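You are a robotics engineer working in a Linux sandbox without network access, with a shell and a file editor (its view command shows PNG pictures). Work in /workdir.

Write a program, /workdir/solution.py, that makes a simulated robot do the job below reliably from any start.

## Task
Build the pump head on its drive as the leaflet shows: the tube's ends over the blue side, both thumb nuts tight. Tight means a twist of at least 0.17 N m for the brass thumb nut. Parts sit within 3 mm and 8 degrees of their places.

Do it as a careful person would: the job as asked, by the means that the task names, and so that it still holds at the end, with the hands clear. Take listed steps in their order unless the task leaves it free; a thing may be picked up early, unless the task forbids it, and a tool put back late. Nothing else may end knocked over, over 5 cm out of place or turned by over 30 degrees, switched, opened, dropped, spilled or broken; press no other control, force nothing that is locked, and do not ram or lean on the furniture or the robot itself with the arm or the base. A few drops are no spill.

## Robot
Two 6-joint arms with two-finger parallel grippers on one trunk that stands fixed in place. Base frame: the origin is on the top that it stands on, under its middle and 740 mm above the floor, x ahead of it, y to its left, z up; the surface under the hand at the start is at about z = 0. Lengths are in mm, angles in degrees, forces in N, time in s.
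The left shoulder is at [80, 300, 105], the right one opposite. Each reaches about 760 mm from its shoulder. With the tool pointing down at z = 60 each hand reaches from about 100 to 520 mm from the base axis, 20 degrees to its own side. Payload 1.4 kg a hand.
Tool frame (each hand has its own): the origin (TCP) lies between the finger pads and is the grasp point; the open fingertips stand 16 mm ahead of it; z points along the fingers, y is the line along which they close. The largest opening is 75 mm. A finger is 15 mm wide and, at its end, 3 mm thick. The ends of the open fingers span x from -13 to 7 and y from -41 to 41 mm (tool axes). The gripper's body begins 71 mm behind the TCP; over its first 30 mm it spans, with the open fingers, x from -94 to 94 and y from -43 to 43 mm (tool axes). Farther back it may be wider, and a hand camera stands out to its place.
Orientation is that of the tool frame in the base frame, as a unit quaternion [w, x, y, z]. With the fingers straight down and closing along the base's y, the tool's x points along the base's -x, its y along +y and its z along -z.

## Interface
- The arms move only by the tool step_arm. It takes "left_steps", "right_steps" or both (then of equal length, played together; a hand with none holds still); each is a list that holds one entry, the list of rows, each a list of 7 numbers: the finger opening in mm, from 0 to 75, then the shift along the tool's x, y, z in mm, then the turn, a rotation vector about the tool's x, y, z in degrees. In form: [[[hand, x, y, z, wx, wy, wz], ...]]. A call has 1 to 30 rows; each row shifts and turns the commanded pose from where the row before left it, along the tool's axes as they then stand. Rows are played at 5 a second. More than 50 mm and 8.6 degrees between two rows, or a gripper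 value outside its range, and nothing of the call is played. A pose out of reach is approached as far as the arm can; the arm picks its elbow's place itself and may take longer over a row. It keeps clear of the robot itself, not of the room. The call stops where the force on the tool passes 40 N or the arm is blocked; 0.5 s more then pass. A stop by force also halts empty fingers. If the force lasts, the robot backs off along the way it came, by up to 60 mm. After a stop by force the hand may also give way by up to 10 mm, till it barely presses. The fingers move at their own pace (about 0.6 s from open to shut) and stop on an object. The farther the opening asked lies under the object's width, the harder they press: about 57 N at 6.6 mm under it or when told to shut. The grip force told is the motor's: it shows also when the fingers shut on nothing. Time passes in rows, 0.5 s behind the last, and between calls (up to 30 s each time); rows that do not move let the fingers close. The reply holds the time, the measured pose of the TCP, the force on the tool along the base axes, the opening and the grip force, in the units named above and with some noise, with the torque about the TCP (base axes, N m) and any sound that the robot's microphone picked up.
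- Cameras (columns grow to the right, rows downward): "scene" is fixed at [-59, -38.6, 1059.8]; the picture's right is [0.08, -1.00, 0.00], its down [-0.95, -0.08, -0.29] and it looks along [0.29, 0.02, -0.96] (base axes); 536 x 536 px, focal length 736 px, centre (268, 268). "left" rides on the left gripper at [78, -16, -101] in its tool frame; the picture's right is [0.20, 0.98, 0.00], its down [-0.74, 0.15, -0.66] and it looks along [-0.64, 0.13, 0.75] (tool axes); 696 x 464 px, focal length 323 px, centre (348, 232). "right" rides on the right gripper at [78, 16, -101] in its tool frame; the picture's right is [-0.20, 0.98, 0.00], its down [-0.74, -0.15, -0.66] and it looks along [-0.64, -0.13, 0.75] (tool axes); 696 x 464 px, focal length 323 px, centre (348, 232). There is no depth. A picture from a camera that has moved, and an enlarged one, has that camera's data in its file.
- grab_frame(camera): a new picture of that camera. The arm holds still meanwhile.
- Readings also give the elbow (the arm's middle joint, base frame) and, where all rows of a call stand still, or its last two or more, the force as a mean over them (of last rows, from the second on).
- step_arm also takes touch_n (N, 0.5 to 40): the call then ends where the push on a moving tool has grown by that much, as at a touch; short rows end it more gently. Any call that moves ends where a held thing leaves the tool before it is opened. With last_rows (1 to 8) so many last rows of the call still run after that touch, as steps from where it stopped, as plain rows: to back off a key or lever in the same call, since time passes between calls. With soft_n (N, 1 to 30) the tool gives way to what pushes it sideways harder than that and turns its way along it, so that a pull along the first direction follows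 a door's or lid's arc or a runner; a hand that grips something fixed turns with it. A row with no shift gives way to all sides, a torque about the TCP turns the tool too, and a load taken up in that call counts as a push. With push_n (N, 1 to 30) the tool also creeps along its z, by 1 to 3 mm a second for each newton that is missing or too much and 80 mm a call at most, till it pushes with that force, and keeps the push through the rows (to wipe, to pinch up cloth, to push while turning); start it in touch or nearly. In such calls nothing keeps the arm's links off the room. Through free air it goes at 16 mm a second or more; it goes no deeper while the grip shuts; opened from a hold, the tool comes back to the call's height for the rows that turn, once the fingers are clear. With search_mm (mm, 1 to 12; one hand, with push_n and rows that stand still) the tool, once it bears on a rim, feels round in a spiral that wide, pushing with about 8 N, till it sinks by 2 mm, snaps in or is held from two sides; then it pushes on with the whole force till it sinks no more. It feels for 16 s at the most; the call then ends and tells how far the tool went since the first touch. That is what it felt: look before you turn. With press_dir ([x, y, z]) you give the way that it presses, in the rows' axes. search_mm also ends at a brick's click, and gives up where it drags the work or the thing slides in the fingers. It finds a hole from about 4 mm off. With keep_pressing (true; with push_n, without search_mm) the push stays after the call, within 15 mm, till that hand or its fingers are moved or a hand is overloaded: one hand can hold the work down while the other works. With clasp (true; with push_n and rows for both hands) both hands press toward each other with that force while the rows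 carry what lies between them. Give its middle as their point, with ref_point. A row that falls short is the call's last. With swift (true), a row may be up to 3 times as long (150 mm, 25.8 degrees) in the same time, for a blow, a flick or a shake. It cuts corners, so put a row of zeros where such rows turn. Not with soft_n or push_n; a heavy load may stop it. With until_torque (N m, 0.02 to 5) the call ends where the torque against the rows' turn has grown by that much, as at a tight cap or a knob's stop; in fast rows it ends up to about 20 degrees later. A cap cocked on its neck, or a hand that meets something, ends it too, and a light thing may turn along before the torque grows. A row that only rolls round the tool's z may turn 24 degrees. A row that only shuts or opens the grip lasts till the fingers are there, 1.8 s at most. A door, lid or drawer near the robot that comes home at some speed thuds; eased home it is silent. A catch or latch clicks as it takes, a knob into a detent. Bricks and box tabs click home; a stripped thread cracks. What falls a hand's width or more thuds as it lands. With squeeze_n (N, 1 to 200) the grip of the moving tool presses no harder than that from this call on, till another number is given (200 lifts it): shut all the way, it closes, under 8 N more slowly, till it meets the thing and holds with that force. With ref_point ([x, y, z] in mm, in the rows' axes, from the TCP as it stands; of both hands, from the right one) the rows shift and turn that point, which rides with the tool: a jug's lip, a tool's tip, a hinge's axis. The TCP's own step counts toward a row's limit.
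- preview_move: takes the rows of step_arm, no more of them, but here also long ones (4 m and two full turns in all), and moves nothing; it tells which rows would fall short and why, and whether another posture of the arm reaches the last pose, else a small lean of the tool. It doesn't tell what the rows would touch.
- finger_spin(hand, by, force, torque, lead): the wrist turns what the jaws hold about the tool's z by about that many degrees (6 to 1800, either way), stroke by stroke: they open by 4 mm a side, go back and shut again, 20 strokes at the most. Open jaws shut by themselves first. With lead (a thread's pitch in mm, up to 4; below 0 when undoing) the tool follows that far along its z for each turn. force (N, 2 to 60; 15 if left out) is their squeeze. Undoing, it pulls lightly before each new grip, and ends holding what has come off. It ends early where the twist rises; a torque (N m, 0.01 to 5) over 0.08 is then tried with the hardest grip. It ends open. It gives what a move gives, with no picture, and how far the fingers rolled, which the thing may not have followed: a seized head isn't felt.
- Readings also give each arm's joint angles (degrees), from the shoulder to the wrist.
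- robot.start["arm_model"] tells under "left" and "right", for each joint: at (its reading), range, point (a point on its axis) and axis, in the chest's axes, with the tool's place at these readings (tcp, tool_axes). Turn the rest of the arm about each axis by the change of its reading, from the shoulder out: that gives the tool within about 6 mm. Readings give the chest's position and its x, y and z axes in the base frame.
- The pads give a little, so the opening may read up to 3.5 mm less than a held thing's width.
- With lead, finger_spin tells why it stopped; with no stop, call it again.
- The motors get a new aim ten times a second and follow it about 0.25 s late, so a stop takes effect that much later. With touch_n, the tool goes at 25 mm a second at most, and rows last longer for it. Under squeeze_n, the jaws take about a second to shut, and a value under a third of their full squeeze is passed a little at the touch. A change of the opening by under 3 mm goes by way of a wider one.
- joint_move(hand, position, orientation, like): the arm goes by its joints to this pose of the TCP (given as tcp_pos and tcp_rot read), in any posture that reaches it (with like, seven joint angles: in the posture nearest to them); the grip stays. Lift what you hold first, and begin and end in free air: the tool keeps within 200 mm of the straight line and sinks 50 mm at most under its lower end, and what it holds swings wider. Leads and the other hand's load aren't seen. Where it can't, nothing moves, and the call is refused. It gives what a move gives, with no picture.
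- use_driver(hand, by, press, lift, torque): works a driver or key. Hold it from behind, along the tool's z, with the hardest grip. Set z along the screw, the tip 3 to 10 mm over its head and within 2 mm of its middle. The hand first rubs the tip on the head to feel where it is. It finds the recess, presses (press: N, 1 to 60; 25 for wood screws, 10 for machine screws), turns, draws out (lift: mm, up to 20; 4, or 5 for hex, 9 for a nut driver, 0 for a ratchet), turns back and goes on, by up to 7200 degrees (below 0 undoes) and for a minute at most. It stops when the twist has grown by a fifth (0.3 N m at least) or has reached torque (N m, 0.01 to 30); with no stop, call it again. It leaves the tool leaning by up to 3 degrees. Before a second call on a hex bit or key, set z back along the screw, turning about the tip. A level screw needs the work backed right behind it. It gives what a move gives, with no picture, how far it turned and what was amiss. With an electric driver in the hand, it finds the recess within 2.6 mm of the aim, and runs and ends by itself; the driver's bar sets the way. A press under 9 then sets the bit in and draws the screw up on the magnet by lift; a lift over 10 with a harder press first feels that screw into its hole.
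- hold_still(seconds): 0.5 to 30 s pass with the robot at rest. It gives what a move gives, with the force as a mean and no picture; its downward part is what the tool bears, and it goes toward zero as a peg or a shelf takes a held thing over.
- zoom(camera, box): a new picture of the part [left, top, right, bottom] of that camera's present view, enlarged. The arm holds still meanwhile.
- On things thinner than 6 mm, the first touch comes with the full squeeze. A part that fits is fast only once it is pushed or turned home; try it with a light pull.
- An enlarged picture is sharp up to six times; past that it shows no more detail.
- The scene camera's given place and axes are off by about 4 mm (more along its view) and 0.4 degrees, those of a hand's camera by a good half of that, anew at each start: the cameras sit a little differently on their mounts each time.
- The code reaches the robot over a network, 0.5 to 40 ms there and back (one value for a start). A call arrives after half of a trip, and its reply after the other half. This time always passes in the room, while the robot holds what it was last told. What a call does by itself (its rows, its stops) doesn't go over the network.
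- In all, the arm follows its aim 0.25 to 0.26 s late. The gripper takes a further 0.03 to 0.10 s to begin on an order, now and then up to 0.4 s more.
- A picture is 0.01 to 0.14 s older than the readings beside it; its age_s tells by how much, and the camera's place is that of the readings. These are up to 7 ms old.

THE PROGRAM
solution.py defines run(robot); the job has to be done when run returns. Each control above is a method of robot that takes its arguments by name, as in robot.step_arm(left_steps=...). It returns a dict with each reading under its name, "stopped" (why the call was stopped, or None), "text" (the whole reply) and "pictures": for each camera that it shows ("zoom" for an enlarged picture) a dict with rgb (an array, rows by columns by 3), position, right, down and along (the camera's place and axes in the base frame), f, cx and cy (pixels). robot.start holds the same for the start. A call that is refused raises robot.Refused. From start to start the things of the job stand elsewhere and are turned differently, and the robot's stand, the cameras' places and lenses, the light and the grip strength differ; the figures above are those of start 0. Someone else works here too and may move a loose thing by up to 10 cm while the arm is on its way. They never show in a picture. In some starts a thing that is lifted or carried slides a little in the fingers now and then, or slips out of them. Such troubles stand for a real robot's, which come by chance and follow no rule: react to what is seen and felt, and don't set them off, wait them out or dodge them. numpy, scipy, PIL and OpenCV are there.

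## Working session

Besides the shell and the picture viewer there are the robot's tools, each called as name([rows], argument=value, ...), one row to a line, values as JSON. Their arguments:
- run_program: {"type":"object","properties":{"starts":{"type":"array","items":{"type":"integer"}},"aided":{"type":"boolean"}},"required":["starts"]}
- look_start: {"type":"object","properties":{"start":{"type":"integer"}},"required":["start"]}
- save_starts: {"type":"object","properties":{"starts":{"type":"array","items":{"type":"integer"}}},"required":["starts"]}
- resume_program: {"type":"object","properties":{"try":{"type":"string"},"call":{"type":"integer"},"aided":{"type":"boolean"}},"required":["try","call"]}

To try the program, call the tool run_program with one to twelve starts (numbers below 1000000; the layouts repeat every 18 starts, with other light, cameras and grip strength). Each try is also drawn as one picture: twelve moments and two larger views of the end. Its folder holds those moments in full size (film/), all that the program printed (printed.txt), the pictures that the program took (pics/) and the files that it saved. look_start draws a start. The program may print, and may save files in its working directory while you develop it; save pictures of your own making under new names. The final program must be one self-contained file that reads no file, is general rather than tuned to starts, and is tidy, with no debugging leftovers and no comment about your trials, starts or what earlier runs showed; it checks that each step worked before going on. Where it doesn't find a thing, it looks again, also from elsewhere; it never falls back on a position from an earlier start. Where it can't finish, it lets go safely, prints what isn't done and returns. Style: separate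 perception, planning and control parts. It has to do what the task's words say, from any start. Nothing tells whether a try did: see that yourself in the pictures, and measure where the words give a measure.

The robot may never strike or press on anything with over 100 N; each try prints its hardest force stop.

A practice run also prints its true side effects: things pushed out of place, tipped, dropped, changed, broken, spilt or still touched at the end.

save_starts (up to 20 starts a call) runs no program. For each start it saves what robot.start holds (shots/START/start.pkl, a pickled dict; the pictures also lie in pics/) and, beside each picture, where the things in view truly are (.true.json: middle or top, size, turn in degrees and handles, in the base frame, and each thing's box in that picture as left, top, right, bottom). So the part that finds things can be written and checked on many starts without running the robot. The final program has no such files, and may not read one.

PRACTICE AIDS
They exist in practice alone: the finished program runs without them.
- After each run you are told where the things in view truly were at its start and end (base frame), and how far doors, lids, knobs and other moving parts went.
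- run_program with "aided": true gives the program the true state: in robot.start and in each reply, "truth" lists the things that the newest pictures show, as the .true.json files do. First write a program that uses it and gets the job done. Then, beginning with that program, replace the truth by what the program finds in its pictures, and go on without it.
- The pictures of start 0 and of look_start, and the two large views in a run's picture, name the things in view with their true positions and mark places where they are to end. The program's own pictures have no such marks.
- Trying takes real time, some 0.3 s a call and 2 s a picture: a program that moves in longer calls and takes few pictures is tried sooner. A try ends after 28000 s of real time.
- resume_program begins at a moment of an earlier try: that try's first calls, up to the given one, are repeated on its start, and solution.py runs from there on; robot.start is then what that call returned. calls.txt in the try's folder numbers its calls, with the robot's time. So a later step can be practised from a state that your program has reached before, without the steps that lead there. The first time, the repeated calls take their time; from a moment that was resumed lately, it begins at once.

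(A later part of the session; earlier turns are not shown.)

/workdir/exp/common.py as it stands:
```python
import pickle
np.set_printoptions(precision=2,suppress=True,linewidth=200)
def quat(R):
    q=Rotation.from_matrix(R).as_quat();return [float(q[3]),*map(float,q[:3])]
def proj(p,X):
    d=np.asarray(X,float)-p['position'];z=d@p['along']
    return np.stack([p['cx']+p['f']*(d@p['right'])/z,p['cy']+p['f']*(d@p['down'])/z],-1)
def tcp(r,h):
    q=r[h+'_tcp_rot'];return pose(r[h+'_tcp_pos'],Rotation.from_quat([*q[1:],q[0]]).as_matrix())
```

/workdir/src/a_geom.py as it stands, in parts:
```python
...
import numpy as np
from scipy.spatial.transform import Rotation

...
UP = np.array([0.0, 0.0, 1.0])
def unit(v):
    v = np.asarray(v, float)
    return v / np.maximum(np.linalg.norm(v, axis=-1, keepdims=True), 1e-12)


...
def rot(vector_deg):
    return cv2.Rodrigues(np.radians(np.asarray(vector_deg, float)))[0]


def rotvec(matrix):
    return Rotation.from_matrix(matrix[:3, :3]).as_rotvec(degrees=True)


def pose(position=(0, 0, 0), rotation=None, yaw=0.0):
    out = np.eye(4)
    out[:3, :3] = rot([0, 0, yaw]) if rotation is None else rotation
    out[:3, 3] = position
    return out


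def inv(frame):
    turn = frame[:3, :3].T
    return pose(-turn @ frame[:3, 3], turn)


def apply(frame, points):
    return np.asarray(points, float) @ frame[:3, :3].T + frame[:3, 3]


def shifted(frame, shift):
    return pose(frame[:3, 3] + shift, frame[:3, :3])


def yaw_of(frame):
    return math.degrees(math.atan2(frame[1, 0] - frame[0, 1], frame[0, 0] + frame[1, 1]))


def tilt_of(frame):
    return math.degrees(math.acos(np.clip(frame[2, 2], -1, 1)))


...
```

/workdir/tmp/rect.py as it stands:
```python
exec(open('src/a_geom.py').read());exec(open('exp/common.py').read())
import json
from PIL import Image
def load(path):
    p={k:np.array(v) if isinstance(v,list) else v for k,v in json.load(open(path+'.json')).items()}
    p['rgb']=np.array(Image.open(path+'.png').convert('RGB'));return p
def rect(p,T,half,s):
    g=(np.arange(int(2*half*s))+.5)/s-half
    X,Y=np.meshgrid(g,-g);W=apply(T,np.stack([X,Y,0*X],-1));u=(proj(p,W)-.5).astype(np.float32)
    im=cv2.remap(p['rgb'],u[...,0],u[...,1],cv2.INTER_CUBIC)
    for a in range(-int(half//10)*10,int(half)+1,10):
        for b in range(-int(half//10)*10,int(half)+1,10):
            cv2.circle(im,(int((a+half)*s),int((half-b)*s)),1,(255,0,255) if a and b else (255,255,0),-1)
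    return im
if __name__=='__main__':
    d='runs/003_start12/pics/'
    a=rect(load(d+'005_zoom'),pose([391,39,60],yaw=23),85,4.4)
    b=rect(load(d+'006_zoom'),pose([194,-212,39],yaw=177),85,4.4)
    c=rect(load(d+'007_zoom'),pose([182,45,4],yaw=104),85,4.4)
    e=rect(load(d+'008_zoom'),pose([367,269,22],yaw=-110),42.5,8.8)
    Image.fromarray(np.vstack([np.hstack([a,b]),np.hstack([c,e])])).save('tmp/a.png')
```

View /workdir/tmp/a.png

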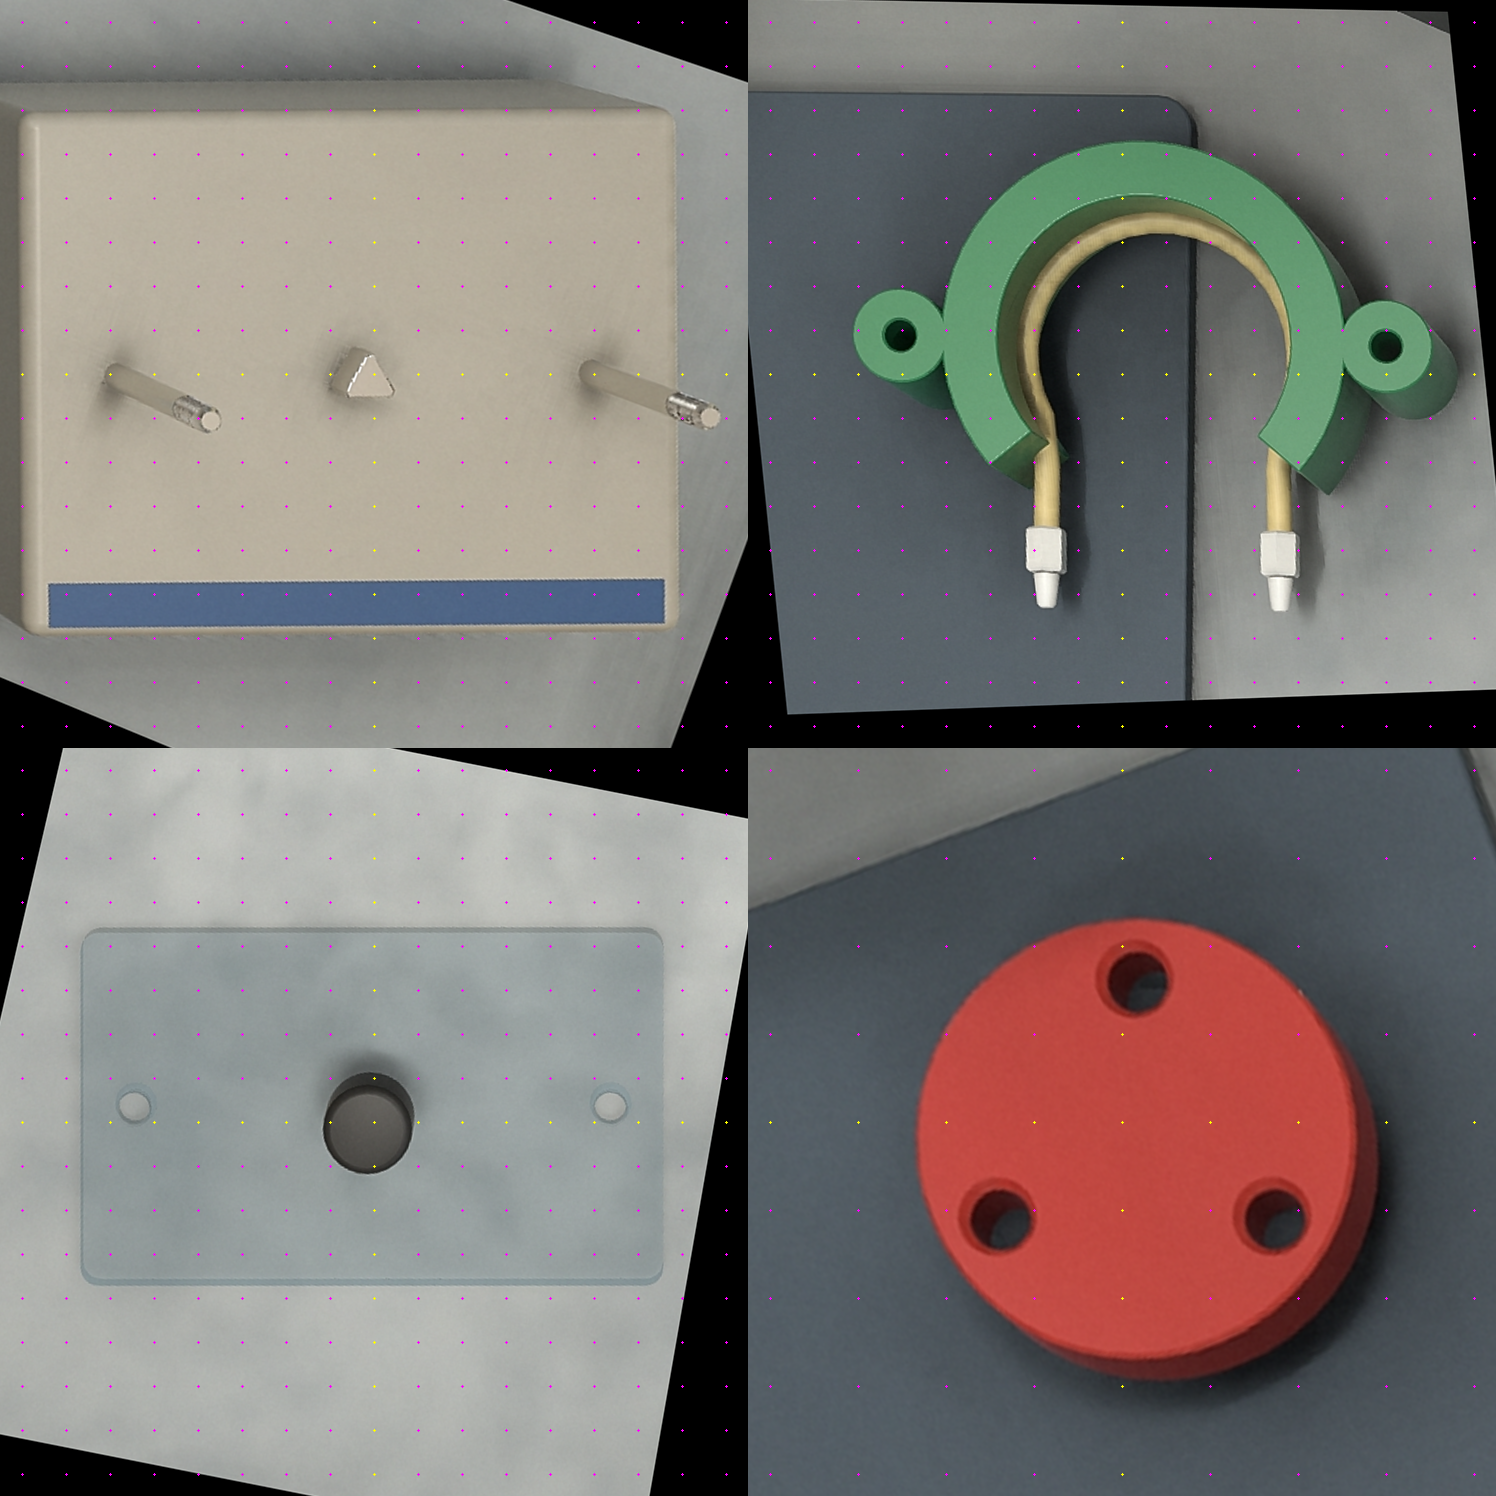

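```bash
cd /workdir; cat > tmp/t.py <<'E'
import sys;sys.path.insert(0,'tmp')
from rect import *
# leaflet and mast geometry from true poses
ims=[]
for s in (7,8,14,17):
    p=pickle.load(open(f'shots/{s}/start.pkl','rb'))['pictures']['scene']
    t=[t for t in json.load(open(f'shots/{s}/pics/000_scene.true.json'))['things'] if 'leaflet' in t['name']][0]
    T=pose([*t['centre'][:2],0],yaw=t['yaw'])
    im=cv2.resize(p['rgb'],None,fx=1.4,fy=1.4,interpolation=cv2.INTER_CUBIC)
    def line(X,c): cv2.polylines(im,[(proj(p,X)*1.4).astype(np.int32)],True,c,1)
    line(apply(T,[[-210,-96,0],[210,-96,0],[210,96,265],[-210,96,265]]),(255,0,0))
    line(apply(T,[[-210,-96,0],[210,-96,0],[210,96,0],[-210,96,0]]),(0,0,255))
    a=np.radians(np.arange(0,360,15))
    for r,z in [(50,0),(50,35),(35,80),(20,200),(20,400)]:
        line(np.stack([r*np.cos(a),r*np.sin(a),0*a+z],-1),(0,255,0))
    for y in(300,-300):
        line(np.array([[24,y-100,0],[96,y-100,0],[96,y+100,0],[24,y+100,0]]),(255,0,255))
    ims.append(im)
Image.fromarray(np.vstack([np.hstack(ims[:2]),np.hstack(ims[2:])])).save('tmp/a.png')
E
python3 tmp/t.py
```

```text
(no output)
```

View /workdir/tmp/a.png

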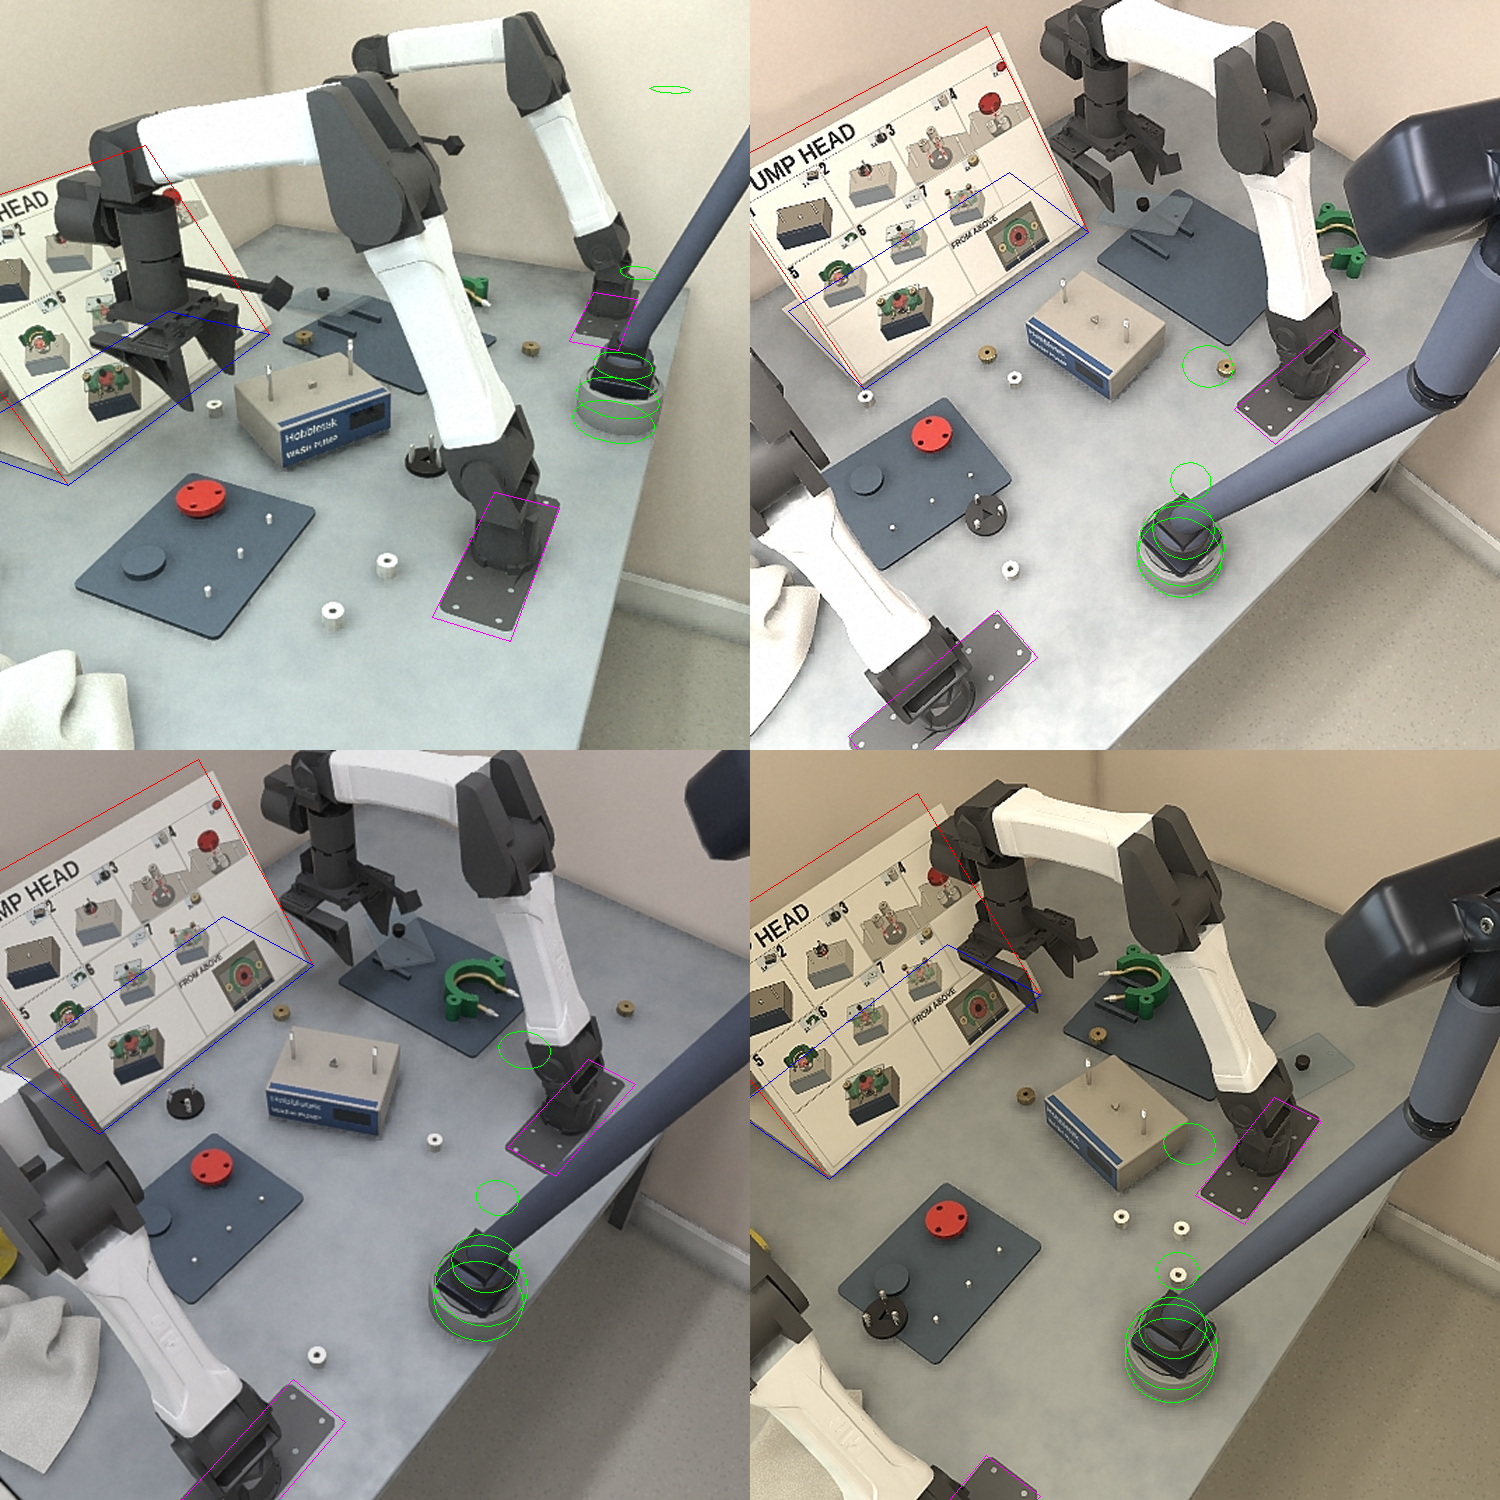

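```bash
cd /workdir; sed -i 's/^from scipy.spatial.transform import Rotation/from scipy.spatial import ConvexHull\nfrom scipy.spatial.transform import Rotation/' src/a_geom.py
cat > src/b_shapes.py <<'E'


# ---------------------------------------------------------------- shapes

def around(radius, z, centre=(0, 0), start=0.0, end=360.0, count=16):
    angles = np.radians(np.linspace(start, end, count, endpoint=end - start < 360))
    return np.stack([centre[0] + radius * np.cos(angles), centre[1] + radius * np.sin(angles),
                     np.full(count, float(z))], -1)


def cylinder(radius, low, high, centre=(0, 0), count=16):
    return np.vstack([around(radius, z, centre, count=count) for z in (low, high)])


def block(xs, ys, zs):
    return np.array([[x, y, z] for x in xs for y in ys for z in zs], float)


class Solid:
    """A union of convex pieces, each given by its corners."""

    def __init__(self, pieces):
        self.pieces = [np.asarray(piece, float) for piece in pieces]
        planes = [np.unique(ConvexHull(piece).equations.round(5), axis=0) for piece in self.pieces]
        self.starts = np.cumsum([0] + [len(p) for p in planes[:-1]])
        self.planes = np.vstack(planes)
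        corners = np.vstack(self.pieces)
        self.low, self.high = corners.min(0), corners.max(0)

    def distance(self, points, reach=40.0):
        """Signed distance of points, never too large, and cut off at the reach."""
        out = np.full(points.shape[:-1], reach)
        near = ((points > self.low - reach) & (points < self.high + reach)).all(-1)
        if near.any():
            heights = points[near] @ self.planes[:, :3].T + self.planes[:, 3]
            out[near] = np.minimum(np.maximum.reduceat(heights, self.starts, 1).min(1), reach)
        return out

    def hides(self, points, eye, grown):
        """Which points the solid, grown by so many millimetres, hides from the eye."""
        height = points @ self.planes[:, :3].T + self.planes[:, 3] - grown
        rate = (eye - points) @ self.planes[:, :3].T
        cross = -height / np.where(np.abs(rate) < 1e-9, 1e-9, rate)
        enter = np.maximum.reduceat(np.where(rate <= -1e-9, cross, 0.0), self.starts, 1)
        leave = np.minimum.reduceat(np.where(rate > -1e-9, cross, 1.0), self.starts, 1)
        return (np.maximum(enter, 0) < np.minimum(leave, 1)).any(1)

    def cloud(self, step):
        """Points on the surface, about a step apart."""
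        points = []
        for piece in self.pieces:
            for triangle in piece[ConvexHull(piece).simplices]:
                n = int(np.linalg.norm(triangle - np.roll(triangle, 1, 0), axis=1).max() / step * 1.5) + 1
                i, j = np.triu_indices(n + 1)
                points.append(np.stack([i, j - i, n - j], 1) @ triangle / n)
        points = np.vstack(self.pieces + points)
        return points[np.unique(np.floor(points / step), axis=0, return_index=True)[1]]


# What an edge looks like: the colour mix that is higher on its inner side. ANY takes every step in colour.
ANY = (0.0, 0.0, 0.0)
LIGHT = (0.33, 0.34, 0.33)
DARK = (-0.33, -0.34, -0.33)
RED = (0.7, -0.35, -0.35)
GREEN = (-0.7, 0.8, -0.1)
BLUE = (-0.8, 0.0, 0.5)
WARM = (1.0, 0.0, -1.0)


class Edge:
    """A fixed edge: points along it, and at each the way toward its outer side."""

    def __init__(self, points, tangents, outward, look, weight):
        self.points, self.tangents, self.outward = np.broadcast_arrays(points, unit(tangents), outward)
        self.look, self.weight = look, weight

    def seen_from(self, eye):
        return self.points, self.tangents, self.outward


class Outline(Edge):
    """Where the view grazes a round rod; for a rounded corner, only on the quarter that faces the given way."""

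    def __init__(self, start, end, radius, look, weight=1.0, facing=None, step=2.0):
        axis = line(start, end, UP, look, weight, step)
        super().__init__(axis.points, axis.tangents, axis.outward, look, weight)
        self.radius, self.facing = radius, facing

    def seen_from(self, eye):
        axis = self.tangents[0]
        toward = eye - self.points[0]
        toward = toward - axis * (toward @ axis)
        sine = min(self.radius / max(np.linalg.norm(toward), 1e-6), 1.0)
        normals = [unit(toward) * sine + side * math.sqrt(1 - sine * sine) * np.cross(axis, unit(toward))
                   for side in (1, -1)]
        normals = [n for n in normals if sine < 0.9 and (self.facing is None or n @ unit(self.facing) > 0.7)]
        outward = np.repeat(np.reshape(normals, (-1, 3)), len(self.points), 0)
        points = np.tile(self.points, (len(normals), 1)) + self.radius * outward
        return points, np.broadcast_to(axis, points.shape), outward


def line(start, end, outward, look, weight=1.0, step=2.0):
    start, end = np.array(start, float), np.array(end, float)
    count = max(3, int(np.linalg.norm(end - start) / step))
    share = (np.arange(count)[:, None] + 0.5) / count
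    return Edge(start + share * (end - start), end - start, np.array(outward, float), look, weight)


def ring(radius, z, look, centre=(0, 0), weight=1.0, start=0.0, end=360.0, step=2.0, hollow=False):
    count = max(20, int(radius * math.radians(end - start) / step))
    points = around(radius, z, centre, start, end, count)
    outward = unit(points - [*centre, z])
    return Edge(points, np.cross(UP, outward), -outward if hollow else outward, look, weight)


def polygon(corners, look, weight=1.0, step=2.0, trim=0.5):
    """The sides of a level polygon whose corners run counterclockwise."""
    corners = np.array(corners, float)
    return [line(a + trim * unit(b - a), b - trim * unit(b - a), np.cross(unit(b - a), UP), look, weight, step)
            for a, b in zip(corners, np.roll(corners, -1, 0))]


def rectangle(x0, x1, y0, y1, z):
    return [[x0, y0, z], [x1, y0, z], [x1, y1, z], [x0, y1, z]]


def upright(radius, low, high, look, centre=(0, 0), weight=1.0, step=2.0):
    return Outline([*centre, low], [*centre, high], radius, look, weight, step=step)


class Model:
    """A thing's shape in its own frame (origin under its middle), with the edges that a camera can follow."""

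    def __init__(self, name, pieces, edges, period=360.0):
        self.name, self.solid, self.edges, self.period = name, Solid(pieces), edges, period
        self.height = self.solid.high[2]
        self.radius = np.linalg.norm(np.vstack(pieces)[:, :2], axis=1).max()
E
cat > src/c_models.py <<'E'


DECK = 60.0
STUD_TOP = 106.0
STUDS = [(-54.0, 0.0), (54.0, 0.0)]
PINS = [tuple(p[:2]) for p in around(18.0, 0, start=90, end=450, count=3)]


def drive_model(deck=DECK, round_=3.0, x=75.0, y=60.0, sx=70.0, s0=-58.0, s1=-48.0, stud=3.0, sp=54.0, top=106.0, shaft=7.0, sh=68.0):
    edges = polygon(rectangle(-sx, sx, s0, s1, deck), BLUE, 1.5)
    corners = np.array(rectangle(round_ - x, x - round_, round_ - y, y - round_, deck - round_))
    for a, b in zip(corners, np.roll(corners, -1, 0)):
        edges.append(Outline(a, b, round_, ANY, facing=np.cross(unit(b - a), UP) + UP, step=3.0))
        edges.append(Outline(a, [*a[:2], 8], round_, ANY, 0.5, facing=np.sign(a * [1, 1, 0]), step=3.0))
    for centre in [(-sp,0),(sp,0)]:
        edges.append(upright(stud, deck + 4, top - 1.5, ANY, centre, step=1.5))
    edges += polygon(around(shaft, sh, start=90, end=450, count=3), ANY, 0.3, trim=1.5)
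    body = np.vstack([block((-74, 74), (-59, 59), (0, deck - 2)), block((-73, 73), (-58, 58), (0, deck))])
    return Model("drive", [body, cylinder(6, deck, 68, count=6)] + [cylinder(3, deck, STUD_TOP, c, 8) for c in STUDS], edges)


def rotor_model(r=25.0, h=8.0, pin=3.0, top=31.0, tri=8.5, pr=18.0, tip=2.0):
    edges = [ring(r, h - 0.5, DARK), ring(r, 0.5, DARK), upright(r, 0.5, h - 0.5, DARK)]
    edges += polygon(around(tri, h, start=90, end=450, count=3), ANY, step=1.0)
    for centre in [tuple(p[:2]) for p in around(pr, 0, start=90, end=450, count=3)]:
        edges += [upright(pin, h + 2, top - 2, ANY, centre), ring(tip, top, ANY, centre, 0.3)]
    return Model("rotor", [cylinder(25, 0, h)] + [cylinder(3, h, top - 1, c, 8) for c in PINS], edges, 120.0)


def roller_model(r=9.25, h=16.0, bore=3.5):
    edges = [ring(r, h, LIGHT, step=1.0), ring(r, 0, ANY, weight=0.5, step=1.0), upright(r, 1, h - 1, ANY, step=1.0),
             ring(bore, h, DARK, step=0.7)]
    return Model("roller", [cylinder(r, 0, h)], edges, 0.0)


def disc_model(r=25.0, h=8.0, bore=3.5, mouth=4.5, pr=18.0):
    edges = [ring(r, h - 0.5, RED), ring(r, 0.5, RED), upright(r, 0.5, h - 0.5, RED)]
    for centre in [tuple(p[:2]) for p in around(pr, 0, start=90, end=450, count=3)]:
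        edges += [ring(bore, h - 1, DARK, centre), ring(mouth, h, ANY, centre, 0.3)]
    return Model("disc", [cylinder(r, 0, h)], edges, 120.0)


def track_model(outer=44.5, inner=32.5, h=34.0, boss=9.5, bore=3.5, sp=54.0, end=40.0):
    edges = [ring(outer, h, ANY, start=-end, end=180 + end), ring(inner, h, ANY, start=-end, end=180 + end),
             ring(outer, 0, GREEN, weight=0.5, start=-end, end=180 + end)]
    for angle in (-end, 180 + end):
        a, b = (around(r, h, start=angle, end=angle, count=1)[0] for r in (inner + 1, outer - 1))
        edges.append(line(a, b, (0, -1, 0), ANY))
    for centre in [(-sp,0),(sp,0)]:
        edges += [ring(boss, h, ANY, centre), ring(bore, h, DARK, centre), upright(boss, 1, h - 1, ANY, centre, 0.5)]
    steps = np.linspace(-end, 180 + end, 14)
    pieces = [np.vstack([around(r, z, start=a, end=b, count=2) for r in (inner + 0.5, outer) for z in (0, h)])
              for a, b in zip(steps, steps[1:])]
    pieces += [cylinder(boss, 0, h, c, 12) for c in STUDS]
    pieces += [block((x - 4, x + 4), (-59, -22), (12, 20)) for x in (-27, 27)]
    return Model("track", pieces, edges)


def cover_model(x=66.0, y=40.0, t=5.0, knob=10.0, h=23.0, bore=3.5, sp=54.0):
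    edges = polygon(rectangle(-x, x, -y, y, t), ANY, step=3.0, trim=5) + polygon(rectangle(-x, x, -y, y, 0), ANY, step=3.0, trim=5)
    edges += [ring(knob, h - 1, DARK, step=1.5), ring(knob, t, DARK, step=1.5), upright(knob, t + 1, h - 2, DARK)]
    edges += [ring(bore, t, ANY, centre, 0.5) for centre in [(-sp,0),(sp,0)]]
    return Model("cover", [block((-x, x), (-y, y), (0, t)), cylinder(knob, t, h)], edges, 180.0)


def nut_model(r=12.5, h=15.0, bore=3.0):
    edges = [ring(r, h, WARM, step=1.0), ring(bore, h, DARK, step=0.7), upright(r, 1, h - 1, ANY)]
    return Model("nut", [cylinder(r, 0, h)], edges, 0.0)


DRIVE, ROTOR, ROLLER, DISC = drive_model(), rotor_model(), roller_model(), disc_model()
TRACK, COVER, NUT = track_model(), cover_model(), nut_model()
LEAFLET = Model("leaflet", [np.array([[x, y, z] for x in (-210, 210) for y, z in ((-96, 0), (96, 0), (80, 250))], float)],
                [])


def finger_pieces(side, opening):
    """A finger as stacked wedges; each level is its z, how far it reaches back along x, and its thickness."""
    levels = [(16, -4, 3), (-6, -24, 8), (-35, -52, 20), (-50, -98, 26), (-70, -98, 26)]
    rims = [block((back, 7), (side * opening / 2, side * (opening / 2 + thick)), (z,)) for z, back, thick in levels]
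    return [np.vstack(pair) for pair in zip(rims, rims[1:])]


def hand_solid(opening):
    return Solid(finger_pieces(1, opening) + finger_pieces(-1, opening)
                 + [block((-94, 7), (-43, 43), (-86, -60)), cylinder(30, -200, -86, (-44, 0), 8)])
E
cat > src/d_fit.py <<'E'


# ---------------------------------------------------------------- perception: pictures and model fitting

class View:
    """A picture with its camera."""

    def __init__(self, picture, balance=(1.0, 1.0, 1.0)):
        self.rgb = np.asarray(picture["rgb"], np.float32) * np.float32(balance)
        u, _, vt = np.linalg.svd(np.array([picture[k] for k in ("right", "down", "along")], float).T)
        self.frame = pose(picture["position"], u @ vt)
        self.f, self.centre = picture["f"], np.array([picture["cx"], picture["cy"]])
        self.size = np.array(self.rgb.shape[1::-1])
        self.smoothed = {}

    @property
    def eye(self):
        return self.frame[:3, 3]

    def project(self, points):
        local = apply(inv(self.frame), points)
        return self.centre + self.f * local[..., :2] / np.maximum(local[..., 2:], 1e-3)

    def on_level(self, pixels, z):
        """Where the rays through the pixels meet the level plane at height z."""
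        flat = (np.asarray(pixels, float) - self.centre) / self.f
        rays = np.concatenate([flat, np.ones_like(flat[..., :1])], -1) @ self.frame[:3, :3].T
        return self.eye + rays * (z - self.eye[2]) / np.minimum(rays[..., 2:], -1e-3)

    def scale(self, point):
        """Pixels to a millimetre at a point."""
        return self.f / max((point - self.eye) @ self.frame[:3, 2], 1.0)

    def contains(self, pixels, border=0.0):
        return ((pixels > border) & (pixels < self.size - border)).all(-1)

    def sample(self, pixels, blur=0.7):
        if blur not in self.smoothed:
            self.smoothed[blur] = cv2.GaussianBlur(self.rgb, (0, 0), blur)
        grid = (pixels - 0.5).astype(np.float32).reshape(pixels.shape[0], -1, 2)
        found = cv2.remap(self.smoothed[blur], grid, None, cv2.INTER_LINEAR, borderMode=cv2.BORDER_REPLICATE)
        return found.reshape(*pixels.shape[:-1], 3)


class Samples:
    """The points on a model's edges that one view shows, with the edges' normals in the picture."""

    def __init__(self, view, model, frame, screens=()):
        eye = apply(inv(frame), view.eye)
        seen = [edge.seen_from(eye) for edge in model.edges]
        group = np.concatenate([np.full(len(s[0]), i) for i, s in enumerate(seen)])
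        points, tangents, outward = (np.vstack(column) for column in zip(*seen))
        world = apply(frame, points)
        pixels = view.project(world)
        shown = view.contains(pixels, 3) & ~model.solid.hides(points, eye, -0.35)
        for solid, place, grown in screens:
            shown &= ~solid.hides(apply(inv(place), world), apply(inv(place), view.eye), grown)
        self.points, self.group, self.pixels = points[shown], group[shown], pixels[shown]
        along = unit(view.project(apply(frame, self.points + 0.1 * tangents[shown])) - self.pixels)
        out = view.project(apply(frame, self.points + 0.1 * outward[shown])) - self.pixels
        self.normals = along[:, ::-1] * [1, -1]
        self.normals *= np.where((self.normals * out).sum(1) < 0, -1, 1)[:, None]
        self.looks = np.array([edge.look for edge in model.edges])[self.group]
        self.weights = np.array([edge.weight for edge in model.edges])[self.group]


def edge_strength(change, looks):
    """How well a change of colour, taken outward across edges, agrees with their looks."""
    grey = change.mean(-1, keepdims=True)
    anyway = np.sqrt(grey[..., 0] ** 2 + 2 * ((change - grey) ** 2).sum(-1))
    return np.where(looks.any(-1), -(change * looks).sum(-1), anyway)


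def find_edges(view, samples, reach):
    """For each sample, the offset in pixels of the best edge within reach, and how clear that edge is."""
    pitch = max(0.5, reach / 12)
    offsets = np.arange(-math.ceil(reach / pitch) - 2, math.ceil(reach / pitch) + 3) * pitch
    along = samples.normals[:, ::-1] * [1, -1]
    grid = (samples.pixels[:, None, None] + offsets[:, None, None] * samples.normals[:, None, None]
            + np.array([-1.5, 0, 1.5])[:, None] * max(1.0, pitch) * along[:, None, None])
    profile = view.sample(grid, max(0.7, round(pitch * 2) / 2)).mean(2)
    change = (profile[:, 2:] - profile[:, :-2]) / (2 * pitch) * max(1.0, pitch)
    strength = edge_strength(change, samples.looks[:, None])
    before, middle, after = strength[:, :-2], strength[:, 1:-1], strength[:, 2:]
    offsets = offsets[2:-2]
    merit = np.sqrt(np.maximum(middle, 0)) * (middle >= before) * (middle > after) * np.exp(-0.7 * (offsets / reach) ** 2)
    rows, best = np.arange(len(merit)), merit.argmax(1)
    a, b, c = before[rows, best], middle[rows, best], after[rows, best]
    clear = np.clip((b - 0.8) / 3.0, 0, 1) * (merit[rows, best] > 0)
    return offsets[best] + pitch * np.clip(0.5 * (a - c) / np.minimum(a - 2 * b + c, -1e-6), -1, 1), clear


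def nudged(frame, step, pivot):
    """The frame shifted and turned about a pivot, by six numbers in its own axes."""
    turn = rot(step[3:])
    return frame @ pose(pivot + step[:3] - turn @ pivot, turn)


def offset_between(frame, other, pivot):
    relative = inv(frame) @ other
    return np.concatenate([apply(relative, pivot) - pivot, rotvec(relative)])


def slopes(view, frame, samples, pivot):
    """Pixels that each sample moves along its normal for a millimetre or degree of the model."""
    to_camera = inv(view.frame) @ frame
    local = apply(to_camera, samples.points)
    pull = np.concatenate([samples.normals, -(samples.normals * local[:, :2]).sum(1, keepdims=True) / local[:, 2:]], 1)
    pull = (pull * view.f / local[:, 2:]) @ to_camera[:3, :3]
    return np.hstack([pull, np.radians(np.cross(samples.points - pivot, pull))])


class Fit:
    """A model's pose with the share of its edges that were found there and the doubt that is left."""

    def __init__(self, frame, score, count, doubt):
        self.frame, self.score, self.count, self.doubt = frame, score, count, doubt


def refine(views, model, frame, spread, reach, screens=(), prior=None):
    """Pulls a model onto the edges in the views; spread is how far it may lie from the prior pose."""
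    prior = frame if prior is None else prior
    pivot = UP * model.height * 0.6
    stiffness = np.diag(1.0 / np.square(spread))
    score, count, normal = 0.0, 0, stiffness
    reaches = [reach * 0.6 ** i for i in range(12) if reach * 0.6 ** i > 0.3] + [0.3, 0.3]
    for reach in reaches:
        rows = []
        for view in views:
            samples = Samples(view, model, frame, screens)
            if len(samples.points):
                scale = view.scale(apply(frame, pivot))
                span = max(reach * scale, 2.0)
                offsets, clear = find_edges(view, samples, span)
                rows.append((slopes(view, frame, samples, pivot), offsets, clear, samples.weights,
                             np.full(len(clear), span / 3), np.full(len(clear), max(0.12 * scale, 0.8))))
        if not rows:
            break
        slope, offsets, clear, weights, soft, noise = (np.concatenate(column) for column in zip(*rows))
        drift, step = offset_between(prior, frame, pivot), np.zeros(6)
        for _ in range(5):
            miss = offsets - slope @ step
            trust = weights * clear / (1 + (miss / soft) ** 2) ** 2 / np.maximum(noise, soft / 2) ** 2 / 4
            normal = slope.T @ (slope * trust[:, None]) + stiffness
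            step = np.linalg.solve(normal, slope.T @ (trust * offsets) - stiffness @ drift)
        frame = nudged(frame, step, pivot)
        hit = clear * (np.abs(offsets - slope @ step) < 1.5 * noise)
        score, count = (hit * weights).sum() / weights.sum(), len(hit)
    return Fit(frame, score, count, np.sqrt(np.diag(np.linalg.inv(normal))))


def sweep(view, model, frames, reach, screens=(), keep=3):
    """Slides the model across the picture from each of the poses, and gives the best few places."""
    middle = apply(frames[0], UP * model.height * 0.6)
    scale = view.scale(middle)
    cell = max(1.0, scale * min(max(model.radius / 16, 0.7), 2.0))
    small = cv2.resize(cv2.GaussianBlur(view.rgb, (0, 0), 0.6 * cell), None, fx=1 / cell, fy=1 / cell)
    n = int(reach * scale / cell) + 1
    gradient = np.stack([cv2.Sobel(small, -1, 1, 0), cv2.Sobel(small, -1, 0, 1)], -1) / 8
    norms = {look: np.hypot(*(edge_strength(gradient[..., i], np.array(look)) for i in (0, 1))) + 1.5
             for look in {edge.look for edge in model.edges}}
    maps, found = {}, []
    for frame in frames:
        samples = Samples(view, model, frame, screens)
        if len(samples.points) < 12:
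            continue
        total = np.zeros((2 * n + 1, 2 * n + 1), np.float32)
        sectors = np.round(np.arctan2(samples.normals[:, 1], samples.normals[:, 0]) / (np.pi / 8)).astype(int) % 16
        for (x, y), sector, group, weight in zip((samples.pixels / cell).astype(int), sectors, samples.group,
                                                 samples.weights):
            look = model.edges[group].look
            if (look, sector) not in maps:
                across = gradient @ np.float32([math.cos(sector * np.pi / 8), math.sin(sector * np.pi / 8)])
                agree = np.maximum(edge_strength(across, np.array(look)), 0) / norms[look]
                maps[look, sector] = np.pad(np.float32(agree ** 3), n + 1, constant_values=0.1)
            total += weight * maps[look, sector][y + 1:y + 2 * n + 2, x + 1:x + 2 * n + 2]
        total = cv2.GaussianBlur(total, (0, 0), 0.6) / (samples.weights.sum() + 10)
        for y, x in np.argwhere((total == cv2.dilate(total, np.ones((5, 5)))) & (total > 0.8 * total.max())):
            shift = view.frame[:3, :2] @ (np.array([x - n, y - n]) * cell / scale)
            found.append((total[y, x], shifted(frame, shift)))
    return sorted(found, key=lambda item: -item[0])[:keep]
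E
cat > tmp/dev.py <<'E'
import glob,json,time,sys
for f in sorted(glob.glob('/workdir/src/*.py')): exec(compile(open(f).read(),f,'exec'))
exec(open('/workdir/exp/common.py').read())
from PIL import Image
def load(path):
    p={k:np.array(v) if isinstance(v,list) else v for k,v in json.load(open(path+'.json')).items()}
    p['rgb']=np.array(Image.open(path+'.png').convert('RGB'));return p
def draw(view,items,k=1.0,im=None):
    if im is None: im=cv2.resize(np.clip(view.rgb,0,255).astype(np.uint8),None,fx=k,fy=k,interpolation=cv2.INTER_CUBIC)
    for model,frame,*scr in items:
        s=Samples(view,model,frame,scr[0] if scr else ())
        if not len(s.points): continue
        off,clear=find_edges(view,s,3.0)
        nz=max(0.12*view.scale(frame[:3,3]),0.8)*1.5
        for p,o,c in zip(s.pixels,off,clear):
            col=(0,255,0) if c>0.5 and abs(o)<nz else (255,0,255)
            cv2.circle(im,(int((p[0]*k-.5)*16),int((p[1]*k-.5)*16)),14,col,-1,cv2.LINE_AA,4)
    return im
def sheet(ims,cols,path,size=None):
    h=max(i.shape[0] for i in ims);w=max(i.shape[1] for i in ims)
    o=np.zeros((h*((len(ims)+cols-1)//cols),w*cols,3),np.uint8)
    for n,i in enumerate(ims): o[n//cols*h:n//cols*h+i.shape[0],n%cols*w:n%cols*w+i.shape[1]]=i
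    if size: o=cv2.resize(o,None,fx=size,fy=size,interpolation=cv2.INTER_AREA)
    Image.fromarray(o).save(path)
def desc(T): return f"{np.round(T[:3,3],2)} yaw {yaw_of(T):.1f} tilt {tilt_of(T):.2f}"
E
cat > tmp/t.py <<'E'
exec(open('tmp/dev.py').read())
L=pickle.load(open('runs/006_start3/log.pkl','rb'))
G={'rotor':(ROTOR,pose([238,332,4],rot([0,-11,0]))),'disc':(DISC,pose([360,253,14],yaw=-108)),'nut':(NUT,pose([312,-261,6])),'drive':(DRIVE,pose([275,67,0],yaw=-69)),'drive2':(DRIVE,pose([275,67,0],yaw=-69)),'track':(TRACK,pose([143,25,0],yaw=51))}
ims=[]
for n,h,r,p,z in L:
    if n not in G: continue
    m,T=G[n];v=View(z if 'drive' not in n else p);scr=[(hand_solid(75),tcp(r,h),2.0)]
    t=time.time()
    c=sweep(v,m,[T@pose(yaw=a) for a in (range(-60,60,8) if n in('rotor',) else range(-8,9,4))],25,scr)
    fits=[refine([v],m,F,[10,10,10,8,8,10],4,scr) for s,F in c]
    f=max(fits,key=lambda f:f.score)
    print(n,[round(float(s),2) for s,F in c],[round(g.score,2) for g in fits],desc(f.frame),f.count,f.doubt,round(time.time()-t,2))
    ims.append(draw(v,[(m,f.frame,scr)]))
sheet(ims,2,'tmp/a.png')
E
python3 tmp/t.py
```

```text
rotor [0.4, 0.38, 0.37] [np.float64(0.79), np.float64(0.32), np.float64(0.8)] [237.86 325.16   8.45] yaw 1.8 tilt 11.81 264 [0.05 0.05 0.21 0.22 0.23 0.15] 0.14
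disc [0.67, 0.67, 0.66] [np.float64(0.86), np.float64(0.87), np.float64(0.87)] [354.69 247.94  18.05] yaw -110.9 tilt 3.00 180 [0.07 0.09 0.23 0.33 0.34 0.76] 0.07
drive [0.46, 0.34, 0.3] [np.float64(0.51), np.float64(0.59), np.float64(0.54)] [260.79  55.1    3.41] yaw -62.4 tilt 2.40 235 [0.83 0.15 0.35 0.36 0.47 0.16] 0.12
drive2 [0.54, 0.46, 0.36] [np.float64(0.88), np.float64(0.88), np.float64(0.65)] [258.5   61.4    3.31] yaw -62.6 tilt 3.68 344 [0.09 0.27 0.34 0.32 0.18 0.15] 0.16
track [0.37, 0.36, 0.35] [np.float64(0.24), np.float64(0.27), np.float64(0.24)] [130.02  33.17  -7.26] yaw 55.4 tilt 7.60 327 [0.14 0.26 0.42 0.89 0.45 0.21] 0.13
nut [0.47, 0.47, 0.46] [np.float64(0.41), np.float64(0.44), np.float64(0.41)] [ 318.09 -259.42    3.63] yaw 0.0 tilt 6.34 116 [ 0.6   0.2   0.79  0.75  0.87 10.  ] 0.07
```

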